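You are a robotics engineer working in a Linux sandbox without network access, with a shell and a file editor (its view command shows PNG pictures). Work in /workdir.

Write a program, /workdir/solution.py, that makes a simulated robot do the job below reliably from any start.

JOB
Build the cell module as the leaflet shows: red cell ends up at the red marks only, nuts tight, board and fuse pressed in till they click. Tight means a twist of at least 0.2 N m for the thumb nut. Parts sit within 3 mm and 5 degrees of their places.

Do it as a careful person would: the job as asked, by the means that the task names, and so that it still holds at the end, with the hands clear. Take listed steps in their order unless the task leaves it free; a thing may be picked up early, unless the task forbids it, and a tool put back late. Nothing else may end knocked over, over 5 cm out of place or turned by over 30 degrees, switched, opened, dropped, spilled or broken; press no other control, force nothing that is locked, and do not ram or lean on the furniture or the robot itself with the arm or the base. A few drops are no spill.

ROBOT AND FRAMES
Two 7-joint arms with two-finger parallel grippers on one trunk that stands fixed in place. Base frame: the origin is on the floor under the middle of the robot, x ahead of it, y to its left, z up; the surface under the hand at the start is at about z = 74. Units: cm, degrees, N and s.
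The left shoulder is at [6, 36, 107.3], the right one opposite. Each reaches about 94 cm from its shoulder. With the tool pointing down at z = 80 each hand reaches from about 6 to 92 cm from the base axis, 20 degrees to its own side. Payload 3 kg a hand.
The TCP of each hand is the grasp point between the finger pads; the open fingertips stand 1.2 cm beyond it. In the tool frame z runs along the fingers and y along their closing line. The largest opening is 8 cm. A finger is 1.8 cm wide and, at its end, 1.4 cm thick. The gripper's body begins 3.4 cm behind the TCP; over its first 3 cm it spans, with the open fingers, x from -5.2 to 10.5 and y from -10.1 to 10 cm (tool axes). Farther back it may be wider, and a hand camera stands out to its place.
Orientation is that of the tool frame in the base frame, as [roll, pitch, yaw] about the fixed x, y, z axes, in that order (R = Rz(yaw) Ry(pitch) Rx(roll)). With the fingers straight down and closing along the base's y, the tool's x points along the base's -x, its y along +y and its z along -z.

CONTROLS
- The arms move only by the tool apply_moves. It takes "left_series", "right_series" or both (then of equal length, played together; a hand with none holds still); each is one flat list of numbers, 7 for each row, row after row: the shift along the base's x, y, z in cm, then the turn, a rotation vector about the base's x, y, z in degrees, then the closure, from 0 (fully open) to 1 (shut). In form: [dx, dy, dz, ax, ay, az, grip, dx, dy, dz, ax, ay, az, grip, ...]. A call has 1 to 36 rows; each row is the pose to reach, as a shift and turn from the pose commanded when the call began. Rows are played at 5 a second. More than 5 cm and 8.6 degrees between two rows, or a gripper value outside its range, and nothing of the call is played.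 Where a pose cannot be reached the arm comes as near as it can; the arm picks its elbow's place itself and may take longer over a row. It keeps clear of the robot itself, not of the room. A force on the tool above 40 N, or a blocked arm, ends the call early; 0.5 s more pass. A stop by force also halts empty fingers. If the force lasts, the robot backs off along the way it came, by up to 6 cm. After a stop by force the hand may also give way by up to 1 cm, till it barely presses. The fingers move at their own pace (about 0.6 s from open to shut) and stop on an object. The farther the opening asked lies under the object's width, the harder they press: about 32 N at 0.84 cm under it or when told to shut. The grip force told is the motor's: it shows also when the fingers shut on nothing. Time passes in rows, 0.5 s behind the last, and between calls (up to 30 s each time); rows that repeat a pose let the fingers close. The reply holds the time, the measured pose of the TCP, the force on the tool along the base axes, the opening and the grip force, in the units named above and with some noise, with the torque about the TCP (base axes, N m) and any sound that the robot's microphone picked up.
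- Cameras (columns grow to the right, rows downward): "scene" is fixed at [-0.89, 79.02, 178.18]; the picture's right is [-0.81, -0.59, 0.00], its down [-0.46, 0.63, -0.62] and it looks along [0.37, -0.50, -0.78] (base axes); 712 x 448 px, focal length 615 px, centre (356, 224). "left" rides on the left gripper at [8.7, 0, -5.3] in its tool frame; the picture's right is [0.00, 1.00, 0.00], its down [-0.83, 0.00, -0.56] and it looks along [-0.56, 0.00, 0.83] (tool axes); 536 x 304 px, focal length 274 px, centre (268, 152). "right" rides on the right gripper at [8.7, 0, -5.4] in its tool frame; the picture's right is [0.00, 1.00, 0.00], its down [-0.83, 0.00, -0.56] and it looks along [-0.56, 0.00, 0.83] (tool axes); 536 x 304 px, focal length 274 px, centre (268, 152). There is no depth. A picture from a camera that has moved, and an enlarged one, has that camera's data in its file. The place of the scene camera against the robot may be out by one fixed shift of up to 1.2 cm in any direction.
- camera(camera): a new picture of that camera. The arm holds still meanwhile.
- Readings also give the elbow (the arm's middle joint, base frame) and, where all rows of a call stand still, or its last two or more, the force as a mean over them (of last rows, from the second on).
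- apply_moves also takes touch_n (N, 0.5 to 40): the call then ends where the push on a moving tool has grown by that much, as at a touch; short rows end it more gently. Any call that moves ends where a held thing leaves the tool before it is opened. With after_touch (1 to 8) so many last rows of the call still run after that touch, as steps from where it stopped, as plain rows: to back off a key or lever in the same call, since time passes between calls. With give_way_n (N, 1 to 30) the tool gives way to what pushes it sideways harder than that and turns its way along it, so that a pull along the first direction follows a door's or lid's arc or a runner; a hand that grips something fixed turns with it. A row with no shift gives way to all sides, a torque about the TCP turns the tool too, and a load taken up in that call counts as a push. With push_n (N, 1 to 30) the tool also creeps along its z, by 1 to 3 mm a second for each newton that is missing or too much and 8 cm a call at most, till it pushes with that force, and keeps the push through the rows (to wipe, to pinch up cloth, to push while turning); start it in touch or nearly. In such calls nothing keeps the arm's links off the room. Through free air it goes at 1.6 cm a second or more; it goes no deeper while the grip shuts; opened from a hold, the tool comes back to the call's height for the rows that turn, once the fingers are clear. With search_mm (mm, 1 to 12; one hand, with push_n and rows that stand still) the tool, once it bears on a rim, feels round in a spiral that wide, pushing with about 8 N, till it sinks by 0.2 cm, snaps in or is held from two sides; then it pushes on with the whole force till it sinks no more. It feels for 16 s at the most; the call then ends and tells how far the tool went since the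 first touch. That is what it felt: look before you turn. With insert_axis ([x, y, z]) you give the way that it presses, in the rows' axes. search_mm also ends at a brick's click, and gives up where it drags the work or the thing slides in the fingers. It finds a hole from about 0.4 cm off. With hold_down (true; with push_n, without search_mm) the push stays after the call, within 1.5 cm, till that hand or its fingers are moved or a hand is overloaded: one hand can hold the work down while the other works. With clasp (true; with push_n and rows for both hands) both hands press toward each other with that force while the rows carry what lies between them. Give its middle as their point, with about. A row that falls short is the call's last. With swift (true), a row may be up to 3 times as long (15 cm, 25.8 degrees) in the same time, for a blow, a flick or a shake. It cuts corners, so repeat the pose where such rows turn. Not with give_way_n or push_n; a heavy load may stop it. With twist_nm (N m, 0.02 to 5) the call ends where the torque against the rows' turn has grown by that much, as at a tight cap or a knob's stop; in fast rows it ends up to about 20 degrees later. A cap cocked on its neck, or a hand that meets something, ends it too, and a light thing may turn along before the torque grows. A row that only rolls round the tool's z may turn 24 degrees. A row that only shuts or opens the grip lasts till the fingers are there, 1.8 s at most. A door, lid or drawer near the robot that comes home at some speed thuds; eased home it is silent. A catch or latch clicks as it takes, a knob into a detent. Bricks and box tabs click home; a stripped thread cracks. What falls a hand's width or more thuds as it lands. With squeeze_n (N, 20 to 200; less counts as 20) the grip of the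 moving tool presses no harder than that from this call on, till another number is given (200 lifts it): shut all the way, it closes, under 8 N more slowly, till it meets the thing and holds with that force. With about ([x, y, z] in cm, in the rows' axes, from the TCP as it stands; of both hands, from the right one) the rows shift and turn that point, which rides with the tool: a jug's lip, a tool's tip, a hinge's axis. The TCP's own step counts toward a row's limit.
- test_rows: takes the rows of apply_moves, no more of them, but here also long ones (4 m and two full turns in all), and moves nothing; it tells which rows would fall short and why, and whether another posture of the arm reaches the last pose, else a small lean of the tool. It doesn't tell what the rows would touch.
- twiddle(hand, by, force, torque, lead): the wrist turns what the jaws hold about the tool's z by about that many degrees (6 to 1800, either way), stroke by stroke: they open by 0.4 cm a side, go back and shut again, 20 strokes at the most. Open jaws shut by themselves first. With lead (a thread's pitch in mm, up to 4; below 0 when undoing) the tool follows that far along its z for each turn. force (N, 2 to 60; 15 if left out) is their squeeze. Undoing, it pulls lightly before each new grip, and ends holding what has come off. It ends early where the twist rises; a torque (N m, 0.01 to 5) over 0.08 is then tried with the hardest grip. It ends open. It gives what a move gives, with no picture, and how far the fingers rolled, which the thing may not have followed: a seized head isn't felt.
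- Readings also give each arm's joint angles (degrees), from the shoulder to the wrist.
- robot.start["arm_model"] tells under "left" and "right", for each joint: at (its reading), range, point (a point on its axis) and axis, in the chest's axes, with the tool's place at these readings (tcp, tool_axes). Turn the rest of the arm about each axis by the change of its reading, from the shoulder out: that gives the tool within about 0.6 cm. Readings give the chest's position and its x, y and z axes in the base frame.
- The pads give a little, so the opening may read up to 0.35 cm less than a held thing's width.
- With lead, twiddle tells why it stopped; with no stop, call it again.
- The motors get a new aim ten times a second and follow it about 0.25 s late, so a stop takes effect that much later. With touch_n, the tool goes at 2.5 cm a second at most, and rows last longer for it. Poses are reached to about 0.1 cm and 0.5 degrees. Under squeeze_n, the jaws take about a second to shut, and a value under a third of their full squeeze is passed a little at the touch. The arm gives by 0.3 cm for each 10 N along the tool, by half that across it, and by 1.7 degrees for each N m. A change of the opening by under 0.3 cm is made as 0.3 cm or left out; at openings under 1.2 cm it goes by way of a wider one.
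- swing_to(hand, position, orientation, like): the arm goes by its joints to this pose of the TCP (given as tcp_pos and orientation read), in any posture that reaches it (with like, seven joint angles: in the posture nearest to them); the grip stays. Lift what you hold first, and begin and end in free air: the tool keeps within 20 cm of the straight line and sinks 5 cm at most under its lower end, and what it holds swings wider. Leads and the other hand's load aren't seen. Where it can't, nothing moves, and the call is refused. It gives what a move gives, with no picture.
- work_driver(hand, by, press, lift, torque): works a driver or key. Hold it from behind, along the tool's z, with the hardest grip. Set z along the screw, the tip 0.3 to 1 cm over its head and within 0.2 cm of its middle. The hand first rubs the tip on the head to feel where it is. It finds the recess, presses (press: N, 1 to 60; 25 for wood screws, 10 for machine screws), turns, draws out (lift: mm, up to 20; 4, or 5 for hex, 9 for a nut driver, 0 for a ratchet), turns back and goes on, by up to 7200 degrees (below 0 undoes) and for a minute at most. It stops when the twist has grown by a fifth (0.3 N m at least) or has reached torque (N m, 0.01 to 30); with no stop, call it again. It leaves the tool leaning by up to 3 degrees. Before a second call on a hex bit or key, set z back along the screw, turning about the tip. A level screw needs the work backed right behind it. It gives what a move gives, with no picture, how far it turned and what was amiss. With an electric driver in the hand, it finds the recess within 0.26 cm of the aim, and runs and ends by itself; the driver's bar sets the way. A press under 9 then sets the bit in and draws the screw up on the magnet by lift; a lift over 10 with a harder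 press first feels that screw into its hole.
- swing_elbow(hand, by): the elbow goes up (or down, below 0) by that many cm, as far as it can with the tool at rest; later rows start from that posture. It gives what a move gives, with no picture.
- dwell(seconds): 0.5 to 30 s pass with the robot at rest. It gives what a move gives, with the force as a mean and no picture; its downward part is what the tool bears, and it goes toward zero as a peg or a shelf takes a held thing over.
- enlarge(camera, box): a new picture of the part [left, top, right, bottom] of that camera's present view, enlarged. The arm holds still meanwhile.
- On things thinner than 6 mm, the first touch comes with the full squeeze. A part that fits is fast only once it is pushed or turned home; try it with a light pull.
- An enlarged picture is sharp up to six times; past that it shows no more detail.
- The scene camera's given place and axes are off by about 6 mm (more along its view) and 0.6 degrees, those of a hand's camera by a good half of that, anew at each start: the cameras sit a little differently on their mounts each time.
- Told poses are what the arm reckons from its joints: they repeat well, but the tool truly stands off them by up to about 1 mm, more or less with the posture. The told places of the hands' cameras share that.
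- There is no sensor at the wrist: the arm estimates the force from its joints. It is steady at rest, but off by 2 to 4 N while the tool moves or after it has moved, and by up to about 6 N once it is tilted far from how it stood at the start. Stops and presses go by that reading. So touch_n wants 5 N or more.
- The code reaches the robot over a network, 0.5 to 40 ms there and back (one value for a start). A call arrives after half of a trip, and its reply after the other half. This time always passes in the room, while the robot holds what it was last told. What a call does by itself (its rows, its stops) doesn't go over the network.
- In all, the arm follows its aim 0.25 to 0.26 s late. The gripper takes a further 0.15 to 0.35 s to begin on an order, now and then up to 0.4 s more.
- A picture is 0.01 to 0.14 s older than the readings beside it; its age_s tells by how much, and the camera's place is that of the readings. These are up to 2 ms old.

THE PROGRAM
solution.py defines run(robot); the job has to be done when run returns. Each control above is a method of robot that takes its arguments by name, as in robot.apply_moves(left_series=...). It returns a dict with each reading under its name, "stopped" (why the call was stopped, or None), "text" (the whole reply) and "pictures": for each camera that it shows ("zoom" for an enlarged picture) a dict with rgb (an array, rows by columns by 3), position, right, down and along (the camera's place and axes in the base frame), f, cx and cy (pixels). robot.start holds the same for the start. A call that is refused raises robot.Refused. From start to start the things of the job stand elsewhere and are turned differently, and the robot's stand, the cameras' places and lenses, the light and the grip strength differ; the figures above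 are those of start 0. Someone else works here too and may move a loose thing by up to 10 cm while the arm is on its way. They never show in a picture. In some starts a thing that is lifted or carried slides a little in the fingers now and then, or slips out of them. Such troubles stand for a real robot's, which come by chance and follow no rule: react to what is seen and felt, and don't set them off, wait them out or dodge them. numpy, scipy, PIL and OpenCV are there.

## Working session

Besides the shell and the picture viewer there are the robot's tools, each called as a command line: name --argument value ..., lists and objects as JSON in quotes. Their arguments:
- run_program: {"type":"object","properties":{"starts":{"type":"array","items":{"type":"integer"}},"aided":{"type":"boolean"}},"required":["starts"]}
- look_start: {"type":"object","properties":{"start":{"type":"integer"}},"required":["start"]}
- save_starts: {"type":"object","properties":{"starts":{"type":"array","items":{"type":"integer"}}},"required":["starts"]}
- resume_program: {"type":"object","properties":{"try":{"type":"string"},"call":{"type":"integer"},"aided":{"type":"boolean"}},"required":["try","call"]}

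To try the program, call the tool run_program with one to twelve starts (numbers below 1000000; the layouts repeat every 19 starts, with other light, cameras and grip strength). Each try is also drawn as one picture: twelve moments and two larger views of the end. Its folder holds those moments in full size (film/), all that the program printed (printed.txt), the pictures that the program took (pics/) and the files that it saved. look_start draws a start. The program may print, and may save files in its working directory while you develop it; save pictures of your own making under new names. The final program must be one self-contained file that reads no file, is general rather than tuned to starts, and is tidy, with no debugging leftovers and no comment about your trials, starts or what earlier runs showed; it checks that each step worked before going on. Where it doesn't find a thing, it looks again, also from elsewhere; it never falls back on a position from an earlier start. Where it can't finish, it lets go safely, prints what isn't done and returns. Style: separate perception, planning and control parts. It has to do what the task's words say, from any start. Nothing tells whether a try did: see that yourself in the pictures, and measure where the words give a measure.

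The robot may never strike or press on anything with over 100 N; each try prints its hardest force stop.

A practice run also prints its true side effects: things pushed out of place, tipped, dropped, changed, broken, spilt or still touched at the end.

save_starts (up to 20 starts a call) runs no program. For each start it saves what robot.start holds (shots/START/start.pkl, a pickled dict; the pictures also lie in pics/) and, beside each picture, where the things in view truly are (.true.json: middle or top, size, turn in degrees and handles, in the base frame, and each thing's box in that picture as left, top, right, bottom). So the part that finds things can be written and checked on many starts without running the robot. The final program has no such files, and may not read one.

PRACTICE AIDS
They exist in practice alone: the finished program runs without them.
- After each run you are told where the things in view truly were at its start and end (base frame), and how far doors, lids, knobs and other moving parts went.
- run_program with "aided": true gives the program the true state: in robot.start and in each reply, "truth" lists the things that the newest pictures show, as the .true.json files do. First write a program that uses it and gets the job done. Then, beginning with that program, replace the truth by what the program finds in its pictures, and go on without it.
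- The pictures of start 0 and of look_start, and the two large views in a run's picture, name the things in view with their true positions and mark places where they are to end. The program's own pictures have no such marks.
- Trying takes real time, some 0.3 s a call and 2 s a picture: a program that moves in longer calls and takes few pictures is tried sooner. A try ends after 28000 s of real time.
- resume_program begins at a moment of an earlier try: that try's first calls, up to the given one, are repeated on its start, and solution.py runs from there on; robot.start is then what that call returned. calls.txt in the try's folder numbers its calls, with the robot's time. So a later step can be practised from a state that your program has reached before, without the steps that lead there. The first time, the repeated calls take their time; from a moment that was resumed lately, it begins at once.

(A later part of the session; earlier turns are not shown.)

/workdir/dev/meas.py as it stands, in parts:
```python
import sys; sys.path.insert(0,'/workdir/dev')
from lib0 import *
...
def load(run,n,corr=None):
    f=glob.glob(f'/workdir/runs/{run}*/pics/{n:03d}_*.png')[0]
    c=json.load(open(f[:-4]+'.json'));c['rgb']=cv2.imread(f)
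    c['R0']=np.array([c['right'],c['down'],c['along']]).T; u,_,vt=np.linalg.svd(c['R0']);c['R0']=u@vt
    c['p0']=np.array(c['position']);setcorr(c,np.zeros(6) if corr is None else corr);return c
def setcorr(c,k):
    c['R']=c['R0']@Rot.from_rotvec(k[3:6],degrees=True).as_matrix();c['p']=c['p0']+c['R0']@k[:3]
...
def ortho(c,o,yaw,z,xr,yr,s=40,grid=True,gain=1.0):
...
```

run_program --starts '[0,1,2,3,4,5,6,7,8,9]' --aided true

```text
start 0: the program ran to its end; ended at 41 s after 31 calls; force stops 0; side effects: none; picture: runs/006_start0/film.png
truly, at the start (base frame, cm): battery base middle [49.6, 2.6, 79.4], turned -89.0 degrees; battery cell middle [46.5, 31.2, 77.9], turned 103.0 degrees; battery cell middle [37.7, 25.0, 77.9], turned 150.0 degrees; battery cell middle [52.3, 28.4, 77.9], turned -163.0 degrees; battery cell middle [41.7, 30.0, 77.9], turned -116.0 degrees; battery cell middle [30.2, 31.5, 77.5], turned -127.0 degrees; battery cell middle [48.3, 23.4, 77.9], turned -22.0 degrees; battery cell middle [36.3, 12.3, 77.5], turned -6.0 degrees; battery cell middle [50.5, 36.2, 77.9], turned 72.0 degrees; battery cell middle [38.6, 21.1, 77.9], turned 119.0 degrees; battery cell middle [54.9, 17.2, 75.0], turned -169.0 degrees; battery cell middle [42.6, 26.1, 77.9], turned -147.0 degrees; battery cell middle [36.8, 28.9, 77.9], turned -100.0 degrees; battery cell middle [45.6, 35.1, 77.9], turned -53.0 degrees; long contact strip middle [30.3, -1.7, 74.7], turned -97.0 degrees; clamp bar middle [44.9, -22.1, 75.0], turned -89.0 degrees
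truly, at the end (base frame, cm): battery base middle [49.6, 2.6, 79.4], turned -89.0 degrees; battery cell middle [46.5, 31.2, 77.9], turned 103.0 degrees; battery cell middle [37.7, 25.0, 77.9], turned 150.0 degrees; battery cell middle [52.3, 28.4, 77.9], turned -163.0 degrees; battery cell middle [41.7, 30.0, 77.9], turned -116.0 degrees; battery cell middle [30.2, 31.5, 77.5], turned -127.0 degrees; battery cell middle [48.3, 23.4, 77.9], turned -22.0 degrees; battery cell middle [36.3, 12.3, 77.5], turned -6.0 degrees; battery cell middle [50.5, 36.2, 77.9], turned 72.0 degrees; battery cell middle [38.6, 21.1, 77.9], turned 119.0 degrees; battery cell middle [54.9, 17.2, 75.0], turned -169.0 degrees; battery cell middle [42.6, 26.1, 77.9], turned -147.0 degrees; battery cell middle [36.8, 28.9, 77.9], turned -100.0 degrees; battery cell middle [45.6, 35.1, 77.9], turned -53.0 degrees; long contact strip middle [30.3, -1.7, 74.7], turned -97.0 degrees; short contact strip middle [34.2, -21.5, 74.7], turned -88.0 degrees

start 1: the program ran to its end; ended at 40 s after 31 calls; force stops 0; side effects: none; picture: runs/006_start1/film.png
truly, at the start (base frame, cm): battery base middle [54.0, 0.0, 79.4], turned 91.0 degrees; battery cell middle [57.5, 29.0, 77.9], turned 90.0 degrees; battery cell middle [47.5, 25.0, 77.9], turned 137.0 degrees; battery cell middle [62.5, 25.0, 77.9], turned -176.0 degrees; battery cell middle [52.5, 29.0, 77.9], turned -129.0 degrees; battery cell middle [59.1, 43.3, 77.5], turned -158.0 degrees; battery cell middle [57.5, 21.0, 77.9], turned -35.0 degrees; battery cell middle [52.5, 21.0, 77.9], turned 12.0 degrees; battery cell middle [53.5, 43.3, 77.5], turned -65.0 degrees; battery cell middle [47.5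, 21.0, 77.9], turned 106.0 degrees; battery cell middle [75.6, 25.3, 77.5], turned 111.0 degrees; battery cell middle [52.5, 25.0, 77.9], turned -160.0 degrees; battery cell middle [39.1, 20.3, 77.5], turned 106.0 degrees; battery cell middle [57.5, 33.0, 77.9], turned -66.0 degrees; long contact strip middle [42.2, -10.5, 74.7], turned -109.0 degrees; short contact strip middle [48.1, -30.3, 74.7], turned 67.0 degrees
truly, at the end (base frame, cm): battery base middle [54.0, 0.0, 79.4], turned 91.0 degrees; battery cell middle [57.5, 29.0, 77.9], turned 90.0 degrees; battery cell middle [47.5, 25.0, 77.9], turned 137.0 degrees; battery cell middle [62.5, 25.0, 77.9], turned -176.0 degrees; battery cell middle [52.5, 29.0, 77.9], turned -129.0 degrees; battery cell middle [59.1, 43.3, 77.5], turned -158.0 degrees; battery cell middle [57.5, 21.0, 77.9], turned -35.0 degrees; battery cell middle [52.5, 21.0, 77.9], turned 12.0 degrees; battery cell middle [53.5, 43.3, 77.5], turned -65.0 degrees; battery cell middle [47.5, 21.0, 77.9], turned 106.0 degrees; battery cell middle [75.6, 25.3, 77.5], turned 111.0 degrees; battery cell middle [52.5, 25.0, 77.9], turned -160.0 degrees; battery cell middle [39.1, 20.3, 77.5], turned 106.0 degrees; battery cell middle [57.5, 33.0, 77.9], turned -66.0 degrees; long contact strip middle [42.2, -10.5, 74.7], turned -109.0 degrees; short contact strip middle [48.1, -30.3, 74.7], turned 67.0 degrees

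start 2: the program ran to its end; ended at 41 s after 31 calls; force stops 0; side effects: none; picture: runs/006_start2/film.png
truly, at the start (base frame, cm): battery base middle [51.4, -8.0, 79.4], turned -101.0 degrees; battery cell middle [41.4, 29.4, 77.5], turned -93.0 degrees; battery cell middle [42.5, 15.0, 77.9], turned 137.0 degrees; battery cell middle [64.1, 13.7, 75.0], turned -93.0 degrees; battery cell middle [47.5, 19.0, 77.9], turned -129.0 degrees; battery cell middle [36.0, 18.7, 77.5], turned -23.0 degrees; battery cell middle [52.5, 11.0, 77.9], turned -35.0 degrees; battery cell middle [47.5, 11.0, 77.9], turned 12.0 degrees; battery cell middle [69.0, 15.5, 77.5], turned 140.0 degrees; battery cell middle [42.5, 11.0, 77.9], turned 106.0 degrees; battery cell middle [63.9, 19.1, 77.5], turned -60.0 degrees; battery cell middle [47.5, 15.0, 77.9], turned -160.0 degrees; battery cell middle [42.5, 19.0, 77.9], turned -113.0 degrees; battery cell middle [52.5, 23.0, 77.9], turned -66.0 degrees; long contact strip middle [38.8, -32.7, 74.7], turned 76.0 degrees; short contact strip middle [45.7, -37.0, 74.7], turned 91.0 degrees
truly, at the end (base frame, cm): battery base middle [51.4, -8.0, 79.4], turned -101.0 degrees; battery cell middle [41.4, 29.4, 77.5], turned -93.0 degrees; battery cell middle [42.5, 15.0, 77.9], turned 137.0 degrees; battery cell middle [64.1, 13.7, 75.0], turned -93.0 degrees; battery cell middle [47.5, 19.0, 77.9], turned -129.0 degrees; battery cell middle [36.0, 18.7, 77.5], turned -23.0 degrees; battery cell middle [52.5, 11.0, 77.9], turned -35.0 degrees; battery cell middle [47.5, 11.0, 77.9], turned 12.0 degrees; battery cell middle [69.0, 15.5, 77.5], turned 140.0 degrees; battery cell middle [42.5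, 11.0, 77.9], turned 106.0 degrees; battery cell middle [63.9, 19.1, 77.5], turned -60.0 degrees; battery cell middle [47.5, 15.0, 77.9], turned -160.0 degrees; battery cell middle [42.5, 19.0, 77.9], turned -113.0 degrees; battery cell middle [52.5, 23.0, 77.9], turned -66.0 degrees; long contact strip middle [38.8, -32.7, 74.7], turned 76.0 degrees; short contact strip middle [45.7, -37.0, 74.7], turned 91.0 degrees

start 3: the program ran to its end; ended at 43 s after 31 calls; force stops 0; side effects: none; picture: runs/006_start3/film.png
truly, at the start (base frame, cm): battery base middle [50.6, -13.8, 79.4], turned 83.0 degrees; battery cell middle [47.5, 14.0, 77.9], turned 90.0 degrees; battery cell middle [37.5, 10.0, 77.9], turned 137.0 degrees; battery cell middle [59.9, 12.2, 75.0], turned 92.0 degrees; battery cell middle [42.5, 14.0, 77.9], turned -129.0 degrees; battery cell middle [31.2, 19.1, 77.5], turned -4.0 degrees; battery cell middle [47.5, 6.0, 77.9], turned -35.0 degrees; battery cell middle [42.5, 6.0, 77.9], turned 12.0 degrees; battery cell middle [42.5, 27.0, 77.5], turned -7.0 degrees; battery cell middle [37.5, 6.0, 77.9], turned 106.0 degrees; battery cell middle [51.1, 1.1, 77.5], turned -9.0 degrees; battery cell middle [42.5, 10.0, 77.9], turned -160.0 degrees; battery cell middle [37.5, 14.0, 77.9], turned -113.0 degrees; battery cell middle [47.5, 18.0, 77.9], turned -66.0 degrees; long contact strip middle [34.6, -24.9, 74.7], turned -122.0 degrees; short contact strip middle [33.6, -44.4, 74.7], turned -105.0 degrees
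truly, at the end (base frame, cm): battery base middle [50.6, -13.8, 79.4], turned 83.0 degrees; battery cell middle [47.5, 14.0, 77.9], turned 90.0 degrees; battery cell middle [37.5, 10.0, 77.9], turned 137.0 degrees; battery cell middle [59.9, 12.2, 75.0], turned 92.0 degrees; battery cell middle [42.5, 14.0, 77.9], turned -129.0 degrees; battery cell middle [31.2, 19.1, 77.5], turned -4.0 degrees; battery cell middle [47.5, 6.0, 77.9], turned -35.0 degrees; battery cell middle [42.5, 6.0, 77.9], turned 12.0 degrees; battery cell middle [42.5, 27.0, 77.5], turned -7.0 degrees; battery cell middle [37.5, 6.0, 77.9], turned 106.0 degrees; battery cell middle [51.1, 1.1, 77.5], turned -9.0 degrees; battery cell middle [42.5, 10.0, 77.9], turned -160.0 degrees; battery cell middle [37.5, 14.0, 77.9], turned -113.0 degrees; battery cell middle [47.5, 18.0, 77.9], turned -66.0 degrees; long contact strip middle [34.6, -24.9, 74.7], turned -122.0 degrees; short contact strip middle [33.6, -44.4, 74.7], turned -105.0 degrees

start 4: the program ran to its end; ended at 42 s after 31 calls; force stops 0; side effects: none; picture: runs/006_start4/film.png
truly, at the start (base frame, cm): battery base middle [65.0, -2.4, 79.4], turned -86.0 degrees; battery cell middle [58.2, 27.6, 77.9], turned 97.0 degrees; battery cell middle [48.8, 22.3, 77.9], turned 144.0 degrees; battery cell middle [63.7, 24.2, 77.9], turned -169.0 degrees; battery cell middle [53.2, 26.9, 77.9], turned -122.0 degrees; battery cell middle [47.8, 30.3, 77.9], turned -75.0 degrees; battery cell middle [59.2, 19.6, 77.9], turned -28.0 degrees; battery cell middle [51.4, 9.9, 77.5], turned 143.0 degrees; battery cell middle [77.1, 31.4, 77.5], turned -56.0 degrees; battery cell middle [49.3, 18.4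, 77.9], turned 113.0 degrees; battery cell middle [64.2, 20.3, 77.9], turned 160.0 degrees; battery cell middle [53.7, 23.0, 77.9], turned -153.0 degrees; battery cell middle [48.3, 26.3, 77.9], turned -106.0 degrees; battery cell middle [57.7, 31.5, 77.9], turned -59.0 degrees; long contact strip middle [43.9, -15.6, 74.7], turned -92.0 degrees; short contact strip middle [54.0, -27.7, 74.7], turned 109.0 degrees
truly, at the end (base frame, cm): battery base middle [65.0, -2.4, 79.4], turned -86.0 degrees; battery cell middle [58.2, 27.6, 77.9], turned 97.0 degrees; battery cell middle [48.8, 22.3, 77.9], turned 144.0 degrees; battery cell middle [63.7, 24.2, 77.9], turned -169.0 degrees; battery cell middle [53.2, 26.9, 77.9], turned -122.0 degrees; battery cell middle [47.8, 30.3, 77.9], turned -75.0 degrees; battery cell middle [59.2, 19.6, 77.9], turned -28.0 degrees; battery cell middle [51.4, 9.9, 77.5], turned 143.0 degrees; battery cell middle [77.1, 31.4, 77.5], turned -56.0 degrees; battery cell middle [49.3, 18.4, 77.9], turned 113.0 degrees; battery cell middle [64.2, 20.3, 77.9], turned 160.0 degrees; battery cell middle [53.7, 23.0, 77.9], turned -153.0 degrees; battery cell middle [48.3, 26.3, 77.9], turned -106.0 degrees; battery cell middle [57.7, 31.5, 77.9], turned -59.0 degrees; long contact strip middle [43.9, -15.6, 74.7], turned -92.0 degrees; short contact strip middle [54.0, -27.7, 74.7], turned 109.0 degrees

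start 5: the program ran to its end; ended at 44 s after 31 calls; force stops 0; side effects: none; picture: runs/006_start5/film.png
truly, at the start (base frame, cm): battery base middle [64.6, 0.7, 79.4], turned -94.0 degrees; battery cell middle [61.7, 28.4, 77.9], turned 94.0 degrees; battery cell middle [52.1, 23.7, 77.9], turned 141.0 degrees; battery cell middle [67.0, 24.8, 77.9], turned -172.0 degrees; battery cell middle [56.8, 28.0, 77.9], turned -125.0 degrees; battery cell middle [51.8, 38.4, 77.5], turned 172.0 degrees; battery cell middle [62.4, 20.4, 77.9], turned -31.0 degrees; battery cell middle [57.4, 20.1, 77.9], turned 16.0 degrees; battery cell middle [60.0, 41.5, 77.5], turned -128.0 degrees; battery cell middle [52.4, 19.7, 77.9], turned 110.0 degrees; battery cell middle [67.3, 20.8, 77.9], turned 157.0 degrees; battery cell middle [57.1, 24.0, 77.9], turned -156.0 degrees; battery cell middle [47.4, 38.9, 77.5], turned -84.0 degrees; battery cell middle [61.4, 32.4, 77.9], turned -62.0 degrees; long contact strip middle [46.0, -27.3, 74.7], turned 89.0 degrees; short contact strip middle [52.5, -31.5, 74.7], turned -99.0 degrees
truly, at the end (base frame, cm): battery base middle [64.6, 0.7, 79.4], turned -94.0 degrees; battery cell middle [61.7, 28.4, 77.9], turned 94.0 degrees; battery cell middle [52.1, 23.7, 77.9], turned 141.0 degrees; battery cell middle [67.0, 24.8, 77.9], turned -172.0 degrees; battery cell middle [56.8, 28.0, 77.9], turned -125.0 degrees; battery cell middle [51.8, 38.4, 77.5], turned 172.0 degrees; battery cell middle [62.4, 20.4, 77.9], turned -31.0 degrees; battery cell middle [57.4, 20.1, 77.9], turned 16.0 degrees; battery cell middle [60.0, 41.5, 77.5], turned -128.0 degrees; battery cell middle [52.4,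 19.7, 77.9], turned 110.0 degrees; battery cell middle [67.3, 20.8, 77.9], turned 157.0 degrees; battery cell middle [57.1, 24.0, 77.9], turned -156.0 degrees; battery cell middle [47.4, 38.9, 77.5], turned -84.0 degrees; battery cell middle [61.4, 32.4, 77.9], turned -62.0 degrees; long contact strip middle [46.0, -27.3, 74.7], turned 89.0 degrees; short contact strip middle [52.5, -31.5, 74.7], turned -99.0 degrees

start 6: the program ran to its end; ended at 40 s after 31 calls; force stops 0; side effects: none; picture: runs/006_start6/film.png
truly, at the start (base frame, cm): battery base middle [55.1, -6.0, 79.4], turned 6.0 degrees; battery cell middle [62.5, 29.0, 77.9], turned 90.0 degrees; battery cell middle [52.5, 25.0, 77.9], turned 137.0 degrees; battery cell middle [67.5, 25.0, 77.9], turned -176.0 degrees; battery cell middle [57.5, 29.0, 77.9], turned -129.0 degrees; battery cell middle [54.8, 39.5, 77.5], turned 161.0 degrees; battery cell middle [62.5, 21.0, 77.9], turned -35.0 degrees; battery cell middle [57.5, 21.0, 77.9], turned 12.0 degrees; battery cell middle [73.9, 35.5, 77.5], turned -115.0 degrees; battery cell middle [52.5, 21.0, 77.9], turned 106.0 degrees; battery cell middle [64.7, 7.2, 77.5], turned -76.0 degrees; battery cell middle [57.5, 25.0, 77.9], turned -160.0 degrees; battery cell middle [44.6, 23.1, 77.5], turned 163.0 degrees; battery cell middle [62.5, 33.0, 77.9], turned -66.0 degrees; long contact strip middle [49.7, -23.2, 74.7], turned -106.0 degrees; short contact strip middle [62.0, -42.0, 74.7], turned -3.0 degrees
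truly, at the end (base frame, cm): battery base middle [55.1, -6.0, 79.4], turned 6.0 degrees; battery cell middle [62.5, 29.0, 77.9], turned 90.0 degrees; battery cell middle [52.5, 25.0, 77.9], turned 137.0 degrees; battery cell middle [67.5, 25.0, 77.9], turned -176.0 degrees; battery cell middle [57.5, 29.0, 77.9], turned -129.0 degrees; battery cell middle [54.8, 39.5, 77.5], turned 161.0 degrees; battery cell middle [62.5, 21.0, 77.9], turned -35.0 degrees; battery cell middle [57.5, 21.0, 77.9], turned 12.0 degrees; battery cell middle [73.9, 35.5, 77.5], turned -115.0 degrees; battery cell middle [52.5, 21.0, 77.9], turned 106.0 degrees; battery cell middle [64.7, 7.2, 77.5], turned -76.0 degrees; battery cell middle [57.5, 25.0, 77.9], turned -160.0 degrees; battery cell middle [44.6, 23.1, 77.5], turned 163.0 degrees; battery cell middle [62.5, 33.0, 77.9], turned -66.0 degrees; long contact strip middle [49.7, -23.2, 74.7], turned -106.0 degrees; short contact strip middle [62.0, -42.0, 74.7], turned -3.0 degrees

start 7: the program ran to its end; ended at 41 s after 31 calls; force stops 0; side effects: none; picture: runs/006_start7/film.png
truly, at the start (base frame, cm): battery base middle [62.2, -0.9, 79.4], turned -109.0 degrees; battery cell middle [62.2, 30.6, 77.9], turned 95.0 degrees; battery cell middle [52.6, 25.7, 77.9], turned 142.0 degrees; battery cell middle [67.5, 27.0, 77.9], turned -171.0 degrees; battery cell middle [57.2, 30.2, 77.9], turned -124.0 degrees; battery cell middle [45.4, 23.2, 77.5], turned -165.0 degrees; battery cell middle [62.9, 22.6, 77.9], turned -30.0 degrees; battery cell middle [58.9, 16.1, 77.5], turned -46.0 degrees; battery cell middle [66.8, 35.0, 77.9], turned 64.0 degrees; battery cell middle [52.9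, 21.8, 77.9], turned 111.0 degrees; battery cell middle [66.8, 15.3, 77.5], turned 127.0 degrees; battery cell middle [57.5, 26.2, 77.9], turned -155.0 degrees; battery cell middle [45.2, 28.3, 77.5], turned 112.0 degrees; battery cell middle [61.8, 34.6, 77.9], turned -61.0 degrees; long contact strip middle [45.7, -31.1, 74.7], turned -88.0 degrees; short contact strip middle [52.3, -27.9, 74.7], turned 88.0 degrees
truly, at the end (base frame, cm): battery base middle [62.2, -0.9, 79.4], turned -109.0 degrees; battery cell middle [62.2, 30.6, 77.9], turned 95.0 degrees; battery cell middle [52.6, 25.7, 77.9], turned 142.0 degrees; battery cell middle [67.5, 27.0, 77.9], turned -171.0 degrees; battery cell middle [57.2, 30.2, 77.9], turned -124.0 degrees; battery cell middle [45.4, 23.2, 77.5], turned -165.0 degrees; battery cell middle [62.9, 22.6, 77.9], turned -30.0 degrees; battery cell middle [58.9, 16.1, 77.5], turned -46.0 degrees; battery cell middle [66.8, 35.0, 77.9], turned 64.0 degrees; battery cell middle [52.9, 21.8, 77.9], turned 111.0 degrees; battery cell middle [66.8, 15.3, 77.5], turned 127.0 degrees; battery cell middle [57.5, 26.2, 77.9], turned -155.0 degrees; battery cell middle [45.2, 28.3, 77.5], turned 112.0 degrees; battery cell middle [61.8, 34.6, 77.9], turned -61.0 degrees; long contact strip middle [45.7, -31.1, 74.7], turned -88.0 degrees; short contact strip middle [52.3, -27.9, 74.7], turned 88.0 degrees

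start 8: the program ran to its end; ended at 41 s after 31 calls; force stops 0; side effects: none; picture: runs/006_start8/film.png
truly, at the start (base frame, cm): battery base middle [59.1, -10.1, 79.4], turned 76.0 degrees; battery cell middle [54.9, 20.9, 77.9], turned 83.0 degrees; battery cell middle [44.4, 18.2, 77.9], turned 130.0 degrees; battery cell middle [71.2, 16.3, 77.5], turned 174.0 degrees; battery cell middle [49.9, 21.5, 77.9], turned -136.0 degrees; battery cell middle [45.4, 26.1, 77.9], turned -89.0 degrees; battery cell middle [53.9, 13.0, 77.9], turned -42.0 degrees; battery cell middle [48.7, -0.2, 77.5], turned -171.0 degrees; battery cell middle [75.9, 16.8, 77.5], turned 142.0 degrees; battery cell middle [43.9, 14.2, 77.9], turned 99.0 degrees; battery cell middle [57.4, 6.0, 77.5], turned 142.0 degrees; battery cell middle [49.4, 17.6, 77.9], turned -167.0 degrees; battery cell middle [44.9, 22.1, 77.9], turned -120.0 degrees; battery cell middle [55.4, 24.9, 77.9], turned -73.0 degrees; long contact strip middle [42.0, -19.9, 74.7], turned 76.0 degrees; short contact strip middle [45.0, -35.0, 74.7], turned 6.0 degrees
truly, at the end (base frame, cm): battery base middle [59.1, -10.1, 79.4], turned 76.0 degrees; battery cell middle [54.9, 20.9, 77.9], turned 83.0 degrees; battery cell middle [44.4, 18.2, 77.9], turned 130.0 degrees; battery cell middle [71.2, 16.3, 77.5], turned 174.0 degrees; battery cell middle [49.9, 21.5, 77.9], turned -136.0 degrees; battery cell middle [45.4, 26.1, 77.9], turned -89.0 degrees; battery cell middle [53.9, 13.0, 77.9], turned -42.0 degrees; battery cell middle [48.7, -0.2, 77.5], turned -171.0 degrees; battery cell middle [75.9, 16.8, 77.5], turned 142.0 degrees; battery cell middle [43.9, 14.2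, 77.9], turned 99.0 degrees; battery cell middle [57.4, 6.0, 77.5], turned 142.0 degrees; battery cell middle [49.4, 17.6, 77.9], turned -167.0 degrees; battery cell middle [44.9, 22.1, 77.9], turned -120.0 degrees; battery cell middle [55.4, 24.9, 77.9], turned -73.0 degrees; long contact strip middle [42.0, -19.9, 74.7], turned 76.0 degrees; short contact strip middle [45.0, -35.0, 74.7], turned 6.0 degrees

start 9: the program ran to its end; ended at 44 s after 31 calls; force stops 0; side effects: none; picture: runs/006_start9/film.png
truly, at the start (base frame, cm): battery base middle [60.4, -12.4, 79.4], turned -82.0 degrees; battery cell middle [53.6, 27.3, 77.5], turned 33.0 degrees; battery cell middle [49.0, 10.9, 77.9], turned 142.0 degrees; battery cell middle [63.9, 12.3, 77.9], turned -171.0 degrees; battery cell middle [53.6, 15.3, 77.9], turned -124.0 degrees; battery cell middle [46.1, 31.9, 77.5], turned 157.0 degrees; battery cell middle [59.3, 7.8, 77.9], turned -30.0 degrees; battery cell middle [54.3, 7.3, 77.9], turned 17.0 degrees; battery cell middle [59.6, 31.1, 77.5], turned 133.0 degrees; battery cell middle [49.4, 6.9, 77.9], turned 111.0 degrees; battery cell middle [64.3, 8.3, 77.9], turned 158.0 degrees; battery cell middle [54.0, 11.3, 77.9], turned -155.0 degrees; battery cell middle [48.6, 14.8, 77.9], turned -108.0 degrees; battery cell middle [58.2, 19.8, 77.9], turned -61.0 degrees; long contact strip middle [42.2, -22.9, 74.7], turned 98.0 degrees; short contact strip middle [46.5, -41.0, 74.7], turned 131.0 degrees
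truly, at the end (base frame, cm): battery base middle [60.4, -12.4, 79.4], turned -82.0 degrees; battery cell middle [53.6, 27.3, 77.5], turned 33.0 degrees; battery cell middle [49.0, 10.9, 77.9], turned 142.0 degrees; battery cell middle [63.9, 12.3, 77.9], turned -171.0 degrees; battery cell middle [53.6, 15.3, 77.9], turned -124.0 degrees; battery cell middle [46.1, 31.9, 77.5], turned 157.0 degrees; battery cell middle [59.3, 7.8, 77.9], turned -30.0 degrees; battery cell middle [54.3, 7.3, 77.9], turned 17.0 degrees; battery cell middle [59.6, 31.1, 77.5], turned 133.0 degrees; battery cell middle [49.4, 6.9, 77.9], turned 111.0 degrees; battery cell middle [64.3, 8.3, 77.9], turned 158.0 degrees; battery cell middle [54.0, 11.3, 77.9], turned -155.0 degrees; battery cell middle [48.6, 14.8, 77.9], turned -108.0 degrees; battery cell middle [58.2, 19.8, 77.9], turned -61.0 degrees; long contact strip middle [42.2, -22.9, 74.7], turned 98.0 degrees; short contact strip middle [46.5, -41.0, 74.7], turned 131.0 degrees
```

```bash
cd /workdir; ls runs runs/$(ls runs|tail -1)
```

```text
runs:
002_start1
003_start1
004_start1
005_start4
006_start0
006_start1
006_start2
006_start3
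006_start4
006_start5
006_start6
006_start7
006_start8
006_start9

runs/006_start9:
calls.txt
film
film.png
log.pkl
pics
printed.txt
solution.py
```

run_program --starts '[10,11,12,13,14,15,16,17,18]' --aided true

```text
start 10: the program ran to its end; ended at 41 s after 31 calls; force stops 0; side effects: none; picture: runs/007_start10/film.png
truly, at the start (base frame, cm): battery base middle [56.4, 0.8, 79.4], turned -89.0 degrees; battery cell middle [52.5, 29.0, 77.9], turned 90.0 degrees; battery cell middle [42.5, 25.0, 77.9], turned 137.0 degrees; battery cell middle [65.7, 29.7, 77.5], turned -83.0 degrees; battery cell middle [47.5, 29.0, 77.9], turned -129.0 degrees; battery cell middle [42.5, 33.0, 77.9], turned -82.0 degrees; battery cell middle [52.5, 21.0, 77.9], turned -35.0 degrees; battery cell middle [43.0, 5.5, 77.5], turned -69.0 degrees; battery cell middle [59.0, 38.4, 77.5], turned -173.0 degrees; battery cell middle [42.5, 21.0, 77.9], turned 106.0 degrees; battery cell middle [58.2, 15.3, 77.5], turned 56.0 degrees; battery cell middle [47.5, 25.0, 77.9], turned -160.0 degrees; battery cell middle [42.5, 29.0, 77.9], turned -113.0 degrees; battery cell middle [52.5, 33.0, 77.9], turned -66.0 degrees; long contact strip middle [38.3, -32.0, 74.7], turned 86.0 degrees; short contact strip middle [44.5, -10.9, 74.7], turned -90.0 degrees
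truly, at the end (base frame, cm): battery base middle [56.4, 0.8, 79.4], turned -89.0 degrees; battery cell middle [52.5, 29.0, 77.9], turned 90.0 degrees; battery cell middle [42.5, 25.0, 77.9], turned 137.0 degrees; battery cell middle [65.7, 29.7, 77.5], turned -83.0 degrees; battery cell middle [47.5, 29.0, 77.9], turned -129.0 degrees; battery cell middle [42.5, 33.0, 77.9], turned -82.0 degrees; battery cell middle [52.5, 21.0, 77.9], turned -35.0 degrees; battery cell middle [43.0, 5.5, 77.5], turned -69.0 degrees; battery cell middle [59.0, 38.4, 77.5], turned -173.0 degrees; battery cell middle [42.5, 21.0, 77.9], turned 106.0 degrees; battery cell middle [58.2, 15.3, 77.5], turned 56.0 degrees; battery cell middle [47.5, 25.0, 77.9], turned -160.0 degrees; battery cell middle [42.5, 29.0, 77.9], turned -113.0 degrees; battery cell middle [52.5, 33.0, 77.9], turned -66.0 degrees; long contact strip middle [38.3, -32.0, 74.7], turned 86.0 degrees; short contact strip middle [44.5, -10.9, 74.7], turned -90.0 degrees

start 11: the program ran to its end; ended at 38 s after 31 calls; force stops 0; side effects: none; picture: runs/007_start11/film.png
truly, at the start (base frame, cm): battery base middle [59.1, -5.3, 79.4], turned -92.0 degrees; battery cell middle [65.4, 29.6, 77.5], turned 48.0 degrees; battery cell middle [47.5, 15.0, 77.9], turned 137.0 degrees; battery cell middle [69.6, 17.1, 75.0], turned 90.0 degrees; battery cell middle [52.5, 19.0, 77.9], turned -129.0 degrees; battery cell middle [54.9, 32.5, 77.5], turned -102.0 degrees; battery cell middle [57.5, 11.0, 77.9], turned -35.0 degrees; battery cell middle [52.5, 11.0, 77.9], turned 12.0 degrees; battery cell middle [73.0, 21.4, 77.5], turned -46.0 degrees; battery cell middle [47.5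, 11.0, 77.9], turned 106.0 degrees; battery cell middle [62.5, 11.0, 77.9], turned 153.0 degrees; battery cell middle [52.5, 15.0, 77.9], turned -160.0 degrees; battery cell middle [38.8, 18.3, 77.5], turned 73.0 degrees; battery cell middle [57.5, 23.0, 77.9], turned -66.0 degrees; long contact strip middle [45.4, -22.9, 74.7], turned 52.0 degrees; short contact strip middle [46.4, -42.1, 74.7], turned 91.0 degrees
truly, at the end (base frame, cm): battery base middle [59.1, -5.3, 79.4], turned -92.0 degrees; battery cell middle [65.4, 29.6, 77.5], turned 48.0 degrees; battery cell middle [47.5, 15.0, 77.9], turned 137.0 degrees; battery cell middle [69.6, 17.1, 75.0], turned 90.0 degrees; battery cell middle [52.5, 19.0, 77.9], turned -129.0 degrees; battery cell middle [54.9, 32.5, 77.5], turned -102.0 degrees; battery cell middle [57.5, 11.0, 77.9], turned -35.0 degrees; battery cell middle [52.5, 11.0, 77.9], turned 12.0 degrees; battery cell middle [73.0, 21.4, 77.5], turned -46.0 degrees; battery cell middle [47.5, 11.0, 77.9], turned 106.0 degrees; battery cell middle [62.5, 11.0, 77.9], turned 153.0 degrees; battery cell middle [52.5, 15.0, 77.9], turned -160.0 degrees; battery cell middle [38.8, 18.3, 77.5], turned 73.0 degrees; battery cell middle [57.5, 23.0, 77.9], turned -66.0 degrees; long contact strip middle [45.4, -22.9, 74.7], turned 52.0 degrees; short contact strip middle [46.4, -42.1, 74.7], turned 91.0 degrees

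start 12: the program ran to its end; ended at 42 s after 31 calls; force stops 0; side effects: none; picture: runs/007_start12/film.png
truly, at the start (base frame, cm): battery base middle [64.8, -13.6, 79.4], turned -95.0 degrees; battery cell middle [63.3, 14.4, 77.9], turned 87.0 degrees; battery cell middle [53.1, 10.8, 77.9], turned 134.0 degrees; battery cell middle [68.1, 10.1, 77.9], turned -179.0 degrees; battery cell middle [58.3, 14.6, 77.9], turned -132.0 degrees; battery cell middle [52.7, 26.7, 77.5], turned -144.0 degrees; battery cell middle [62.9, 6.4, 77.9], turned -38.0 degrees; battery cell middle [57.9, 6.6, 77.9], turned 9.0 degrees; battery cell middle [73.1, 26.4, 77.5], turned -113.0 degrees; battery cell middle [53.0, 6.8, 77.9], turned 103.0 degrees; battery cell middle [69.8, 0.0, 75.5], turned -150.0 degrees; battery cell middle [58.1, 10.6, 77.9], turned -163.0 degrees; battery cell middle [48.3, 19.5, 77.5], turned -33.0 degrees; battery cell middle [63.5, 18.4, 77.9], turned -69.0 degrees; long contact strip middle [45.2, -42.6, 74.7], turned -81.0 degrees; short contact strip middle [46.3, -24.8, 74.7], turned 134.0 degrees
truly, at the end (base frame, cm): battery base middle [64.8, -13.6, 79.4], turned -95.0 degrees; battery cell middle [63.3, 14.4, 77.9], turned 87.0 degrees; battery cell middle [53.1, 10.8, 77.9], turned 134.0 degrees; battery cell middle [68.1, 10.1, 77.9], turned -179.0 degrees; battery cell middle [58.3, 14.6, 77.9], turned -132.0 degrees; battery cell middle [52.7, 26.7, 77.5], turned -144.0 degrees; battery cell middle [62.9, 6.4, 77.9], turned -38.0 degrees; battery cell middle [57.9, 6.6, 77.9], turned 9.0 degrees; battery cell middle [73.1, 26.4, 77.5], turned -113.0 degrees; battery cell middle [53.0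, 6.8, 77.9], turned 103.0 degrees; battery cell middle [69.8, 0.0, 75.5], turned -150.0 degrees; battery cell middle [58.1, 10.6, 77.9], turned -163.0 degrees; battery cell middle [48.3, 19.5, 77.5], turned -33.0 degrees; battery cell middle [63.5, 18.4, 77.9], turned -69.0 degrees; long contact strip middle [45.2, -42.6, 74.7], turned -81.0 degrees; short contact strip middle [46.3, -24.8, 74.7], turned 134.0 degrees

start 13: the program ran to its end; ended at 43 s after 31 calls; force stops 0; side effects: none; picture: runs/007_start13/film.png
truly, at the start (base frame, cm): battery base middle [53.3, -3.6, 79.4], turned 2.0 degrees; battery cell middle [49.2, 42.8, 77.5], turned -23.0 degrees; battery cell middle [46.1, 21.9, 77.9], turned 137.0 degrees; battery cell middle [61.1, 21.9, 77.9], turned -176.0 degrees; battery cell middle [51.1, 25.9, 77.9], turned -129.0 degrees; battery cell middle [40.7, 39.8, 77.5], turned 31.0 degrees; battery cell middle [56.1, 17.9, 77.9], turned -35.0 degrees; battery cell middle [51.1, 17.9, 77.9], turned 12.0 degrees; battery cell middle [60.9, 42.0, 77.5], turned -121.0 degrees; battery cell middle [46.1, 17.9, 77.9], turned 106.0 degrees; battery cell middle [67.2, 28.7, 77.5], turned -24.0 degrees; battery cell middle [51.1, 21.9, 77.9], turned -160.0 degrees; battery cell middle [46.1, 25.9, 77.9], turned -113.0 degrees; battery cell middle [56.1, 29.9, 77.9], turned -66.0 degrees; long contact strip middle [40.9, -29.5, 74.7], turned 79.0 degrees; short contact strip middle [48.2, -24.2, 74.7], turned -89.0 degrees
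truly, at the end (base frame, cm): battery base middle [53.3, -3.6, 79.4], turned 2.0 degrees; battery cell middle [49.2, 42.8, 77.5], turned -23.0 degrees; battery cell middle [46.1, 21.9, 77.9], turned 137.0 degrees; battery cell middle [61.1, 21.9, 77.9], turned -176.0 degrees; battery cell middle [51.1, 25.9, 77.9], turned -129.0 degrees; battery cell middle [40.7, 39.8, 77.5], turned 31.0 degrees; battery cell middle [56.1, 17.9, 77.9], turned -35.0 degrees; battery cell middle [51.1, 17.9, 77.9], turned 12.0 degrees; battery cell middle [60.9, 42.0, 77.5], turned -121.0 degrees; battery cell middle [46.1, 17.9, 77.9], turned 106.0 degrees; battery cell middle [67.2, 28.7, 77.5], turned -24.0 degrees; battery cell middle [51.1, 21.9, 77.9], turned -160.0 degrees; battery cell middle [46.1, 25.9, 77.9], turned -113.0 degrees; battery cell middle [56.1, 29.9, 77.9], turned -66.0 degrees; long contact strip middle [40.9, -29.5, 74.7], turned 79.0 degrees; short contact strip middle [48.2, -24.2, 74.7], turned -89.0 degrees

start 14: the program ran to its end; ended at 44 s after 31 calls; force stops 0; side effects: none; picture: runs/007_start14/film.png
truly, at the start (base frame, cm): battery base middle [46.4, -4.3, 79.4], turned -86.0 degrees; battery cell middle [49.9, 34.9, 77.5], turned 118.0 degrees; battery cell middle [37.5, 20.0, 77.9], turned 137.0 degrees; battery cell middle [52.5, 20.0, 77.9], turned -176.0 degrees; battery cell middle [42.5, 24.0, 77.9], turned -129.0 degrees; battery cell middle [36.6, 39.7, 77.5], turned -169.0 degrees; battery cell middle [47.5, 16.0, 77.9], turned -35.0 degrees; battery cell middle [34.3, 9.2, 77.5], turned 30.0 degrees; battery cell middle [61.9, 30.5, 77.5], turned -41.0 degrees; battery cell middle [37.5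, 16.0, 77.9], turned 106.0 degrees; battery cell middle [60.9, 25.3, 77.5], turned -74.0 degrees; battery cell middle [42.5, 20.0, 77.9], turned -160.0 degrees; battery cell middle [37.5, 24.0, 77.9], turned -113.0 degrees; battery cell middle [47.5, 28.0, 77.9], turned -66.0 degrees; long contact strip middle [32.4, -33.7, 74.7], turned -94.0 degrees; short contact strip middle [41.3, -30.1, 74.7], turned -93.0 degrees
truly, at the end (base frame, cm): battery base middle [46.4, -4.3, 79.4], turned -86.0 degrees; battery cell middle [49.9, 34.9, 77.5], turned 118.0 degrees; battery cell middle [37.5, 20.0, 77.9], turned 137.0 degrees; battery cell middle [52.5, 20.0, 77.9], turned -176.0 degrees; battery cell middle [42.5, 24.0, 77.9], turned -129.0 degrees; battery cell middle [36.6, 39.7, 77.5], turned -169.0 degrees; battery cell middle [47.5, 16.0, 77.9], turned -35.0 degrees; battery cell middle [34.3, 9.2, 77.5], turned 30.0 degrees; battery cell middle [61.9, 30.5, 77.5], turned -41.0 degrees; battery cell middle [37.5, 16.0, 77.9], turned 106.0 degrees; battery cell middle [60.9, 25.3, 77.5], turned -74.0 degrees; battery cell middle [42.5, 20.0, 77.9], turned -160.0 degrees; battery cell middle [37.5, 24.0, 77.9], turned -113.0 degrees; battery cell middle [47.5, 28.0, 77.9], turned -66.0 degrees; long contact strip middle [32.4, -33.7, 74.7], turned -94.0 degrees; short contact strip middle [41.3, -30.1, 74.7], turned -93.0 degrees

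start 15: the program ran to its end; ended at 40 s after 31 calls; force stops 0; side effects: none; picture: runs/007_start15/film.png
truly, at the start (base frame, cm): battery base middle [52.0, -6.9, 79.4], turned -93.0 degrees; battery cell middle [49.2, 35.6, 77.5], turned -125.0 degrees; battery cell middle [43.8, 18.2, 77.9], turned 137.0 degrees; battery cell middle [58.8, 18.1, 77.9], turned -176.0 degrees; battery cell middle [48.8, 22.2, 77.9], turned -129.0 degrees; battery cell middle [42.7, 36.7, 77.5], turned 174.0 degrees; battery cell middle [53.7, 14.2, 77.9], turned -35.0 degrees; battery cell middle [48.4, 7.7, 75.4], turned 1.0 degrees; battery cell middle [68.4, 25.6, 77.5], turned 126.0 degrees; battery cell middle [43.7, 14.2, 77.9], turned 106.0 degrees; battery cell middle [65.4, 20.3, 77.5], turned 166.0 degrees; battery cell middle [48.8, 18.2, 77.9], turned -160.0 degrees; battery cell middle [34.5, 15.9, 77.5], turned 146.0 degrees; battery cell middle [53.8, 26.2, 77.9], turned -66.0 degrees; long contact strip middle [37.2, -27.3, 74.7], turned 81.0 degrees; short contact strip middle [45.2, -35.2, 74.7], turned -82.0 degrees
truly, at the end (base frame, cm): battery base middle [52.0, -6.9, 79.4], turned -93.0 degrees; battery cell middle [49.2, 35.6, 77.5], turned -125.0 degrees; battery cell middle [43.8, 18.2, 77.9], turned 137.0 degrees; battery cell middle [58.8, 18.1, 77.9], turned -176.0 degrees; battery cell middle [48.8, 22.2, 77.9], turned -129.0 degrees; battery cell middle [42.7, 36.7, 77.5], turned 174.0 degrees; battery cell middle [53.7, 14.2, 77.9], turned -35.0 degrees; battery cell middle [48.4, 7.7, 75.4], turned 1.0 degrees; battery cell middle [68.4, 25.6, 77.5], turned 126.0 degrees; battery cell middle [43.7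, 14.2, 77.9], turned 106.0 degrees; battery cell middle [65.4, 20.3, 77.5], turned 166.0 degrees; battery cell middle [48.8, 18.2, 77.9], turned -160.0 degrees; battery cell middle [34.5, 15.9, 77.5], turned 146.0 degrees; battery cell middle [53.8, 26.2, 77.9], turned -66.0 degrees; long contact strip middle [37.2, -27.3, 74.7], turned 81.0 degrees; short contact strip middle [45.2, -35.2, 74.7], turned -82.0 degrees

start 16: the program ran to its end; ended at 42 s after 31 calls; force stops 0; side effects: none; picture: runs/007_start16/film.png
truly, at the start (base frame, cm): battery base middle [66.4, -16.7, 79.4], turned -87.0 degrees; battery cell middle [62.5, 14.0, 77.9], turned 90.0 degrees; battery cell middle [52.5, 10.0, 77.9], turned 137.0 degrees; battery cell middle [67.5, 10.0, 77.9], turned -176.0 degrees; battery cell middle [57.5, 14.0, 77.9], turned -129.0 degrees; battery cell middle [52.9, 25.4, 77.5], turned 99.0 degrees; battery cell middle [62.5, 6.0, 77.9], turned -35.0 degrees; battery cell middle [61.1, -0.2, 77.5], turned -100.0 degrees; battery cell middle [67.5, 18.0, 77.9], turned 59.0 degrees; battery cell middle [52.5, 6.0, 77.9], turned 106.0 degrees; battery cell middle [68.1, 0.5, 77.5], turned 157.0 degrees; battery cell middle [57.5, 10.0, 77.9], turned -160.0 degrees; battery cell middle [43.4, 3.1, 77.5], turned 102.0 degrees; battery cell middle [62.5, 18.0, 77.9], turned -66.0 degrees; long contact strip middle [44.4, -34.1, 74.7], turned -73.0 degrees; short contact strip middle [51.2, -54.9, 74.7], turned 110.0 degrees
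truly, at the end (base frame, cm): battery base middle [66.4, -16.7, 79.4], turned -87.0 degrees; battery cell middle [62.5, 14.0, 77.9], turned 90.0 degrees; battery cell middle [52.5, 10.0, 77.9], turned 137.0 degrees; battery cell middle [67.5, 10.0, 77.9], turned -176.0 degrees; battery cell middle [57.5, 14.0, 77.9], turned -129.0 degrees; battery cell middle [52.9, 25.4, 77.5], turned 99.0 degrees; battery cell middle [62.5, 6.0, 77.9], turned -35.0 degrees; battery cell middle [61.1, -0.2, 77.5], turned -100.0 degrees; battery cell middle [67.5, 18.0, 77.9], turned 59.0 degrees; battery cell middle [52.5, 6.0, 77.9], turned 106.0 degrees; battery cell middle [68.1, 0.5, 77.5], turned 157.0 degrees; battery cell middle [57.5, 10.0, 77.9], turned -160.0 degrees; battery cell middle [43.4, 3.1, 77.5], turned 102.0 degrees; battery cell middle [62.5, 18.0, 77.9], turned -66.0 degrees; long contact strip middle [44.4, -34.1, 74.7], turned -73.0 degrees; short contact strip middle [51.2, -54.9, 74.7], turned 110.0 degrees

start 17: the program ran to its end; ended at 38 s after 31 calls; force stops 0; side effects: none; picture: runs/007_start17/film.png
truly, at the start (base frame, cm): battery base middle [55.5, 0.9, 79.4], turned -89.0 degrees; battery cell middle [52.5, 29.0, 77.9], turned 90.0 degrees; battery cell middle [42.5, 25.0, 77.9], turned 137.0 degrees; battery cell middle [57.5, 25.0, 77.9], turned -176.0 degrees; battery cell middle [47.5, 29.0, 77.9], turned -129.0 degrees; battery cell middle [42.5, 33.0, 77.9], turned -82.0 degrees; battery cell middle [52.5, 21.0, 77.9], turned -35.0 degrees; battery cell middle [47.5, 21.0, 77.9], turned 12.0 degrees; battery cell middle [52.3, 39.2, 77.5], turned 83.0 degrees; battery cell middle [42.5, 21.0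, 77.9], turned 106.0 degrees; battery cell middle [61.5, 14.3, 75.0], turned -168.0 degrees; battery cell middle [47.5, 25.0, 77.9], turned -160.0 degrees; battery cell middle [36.9, 36.9, 77.5], turned 64.0 degrees; battery cell middle [52.5, 33.0, 77.9], turned -66.0 degrees; long contact strip middle [34.0, -14.8, 74.7], turned -95.0 degrees; short contact strip middle [44.4, -22.1, 74.7], turned -80.0 degrees
truly, at the end (base frame, cm): battery base middle [55.5, 0.9, 79.4], turned -89.0 degrees; battery cell middle [52.5, 29.0, 77.9], turned 90.0 degrees; battery cell middle [42.5, 25.0, 77.9], turned 137.0 degrees; battery cell middle [57.5, 25.0, 77.9], turned -176.0 degrees; battery cell middle [47.5, 29.0, 77.9], turned -129.0 degrees; battery cell middle [42.5, 33.0, 77.9], turned -82.0 degrees; battery cell middle [52.5, 21.0, 77.9], turned -35.0 degrees; battery cell middle [47.5, 21.0, 77.9], turned 12.0 degrees; battery cell middle [52.3, 39.2, 77.5], turned 83.0 degrees; battery cell middle [42.5, 21.0, 77.9], turned 106.0 degrees; battery cell middle [61.5, 14.3, 75.0], turned -168.0 degrees; battery cell middle [47.5, 25.0, 77.9], turned -160.0 degrees; battery cell middle [36.9, 36.9, 77.5], turned 64.0 degrees; battery cell middle [52.5, 33.0, 77.9], turned -66.0 degrees; long contact strip middle [34.0, -14.8, 74.7], turned -95.0 degrees; short contact strip middle [44.4, -22.1, 74.7], turned -80.0 degrees

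start 18: the program ran to its end; ended at 42 s after 31 calls; force stops 0; side effects: none; picture: runs/007_start18/film.png
truly, at the start (base frame, cm): battery base middle [63.2, -8.8, 79.4], turned -85.0 degrees; battery cell middle [64.3, 18.8, 77.9], turned 91.0 degrees; battery cell middle [54.3, 14.7, 77.9], turned 138.0 degrees; battery cell middle [69.3, 14.9, 77.9], turned -175.0 degrees; battery cell middle [59.3, 18.8, 77.9], turned -128.0 degrees; battery cell middle [46.6, 20.5, 77.5], turned 85.0 degrees; battery cell middle [64.4, 10.8, 77.9], turned -34.0 degrees; battery cell middle [59.1, 4.3, 75.5], turned 176.0 degrees; battery cell middle [82.7, 25.0, 77.5], turned 118.0 degrees; battery cell middle [54.4, 10.7, 77.9], turned 107.0 degrees; battery cell middle [78.7, 16.0, 77.5], turned -112.0 degrees; battery cell middle [59.3, 14.8, 77.9], turned -159.0 degrees; battery cell middle [54.3, 18.7, 77.9], turned -112.0 degrees; battery cell middle [64.2, 22.8, 77.9], turned -65.0 degrees; long contact strip middle [49.0, -30.6, 74.7], turned -173.0 degrees; short contact strip middle [47.5, -42.8, 74.7], turned 92.0 degrees
truly, at the end (base frame, cm): battery base middle [63.2, -8.8, 79.4], turned -85.0 degrees; battery cell middle [64.3, 18.8, 77.9], turned 91.0 degrees; battery cell middle [54.3, 14.7, 77.9], turned 138.0 degrees; battery cell middle [69.3, 14.9, 77.9], turned -175.0 degrees; battery cell middle [59.3, 18.8, 77.9], turned -128.0 degrees; battery cell middle [46.6, 20.5, 77.5], turned 85.0 degrees; battery cell middle [64.4, 10.8, 77.9], turned -34.0 degrees; battery cell middle [59.1, 4.3, 75.5], turned 176.0 degrees; battery cell middle [82.7, 25.0, 77.5], turned 118.0 degrees; battery cell middle [54.4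, 10.7, 77.9], turned 107.0 degrees; battery cell middle [78.7, 16.0, 77.5], turned -112.0 degrees; battery cell middle [59.3, 14.8, 77.9], turned -159.0 degrees; battery cell middle [54.3, 18.7, 77.9], turned -112.0 degrees; battery cell middle [64.2, 22.8, 77.9], turned -65.0 degrees; long contact strip middle [49.0, -30.6, 74.7], turned -173.0 degrees; short contact strip middle [47.5, -42.8, 74.7], turned 92.0 degrees
```

```bash
cd /workdir
python3 - <<'E'
import sys; sys.path.insert(0,'/workdir/dev')
from meas import *
out=[]
for s in range(19):
    log,tr=pickle.load(open(glob.glob(f'/workdir/runs/00[67]_start{s}/log.pkl')[0],'rb'))
    cs=[]
    for tag,side,c,rd in log:
        if tag!='s':continue
        c['R0']=np.array([c['right'],c['down'],c['along']]).T;c['p0']=c['position'];setcorr(c,np.zeros(6));c['rgb']=c['rgb'][...,::-1].copy();cs.append(c)
    ims=[ortho(c,(0,0),-90,74,(-55,65),(24,90),6.5,grid=False) for c in cs]
    ys=-np.arange(-55,65,1/6.5);best=np.argmin([abs(ys-c['p'][1]) for c in cs],0)
    im=np.zeros_like(ims[0])
    for k in range(4): im[:,best==k]=ims[k][:,best==k]
    cv2.putText(im,str(s),(10,30),0,1,(0,255,255),2);out.append(im)
out.append(out[0]*0)
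cv2.imwrite('/workdir/v/a.png',np.vstack([np.hstack(out[i:i+2]) for i in (0,2,6)]))
cv2.imwrite('/workdir/v/b.png',np.vstack([np.hstack(out[i:i+2]) for i in (12,14,16)]))
E
```

```text
(no output)
```

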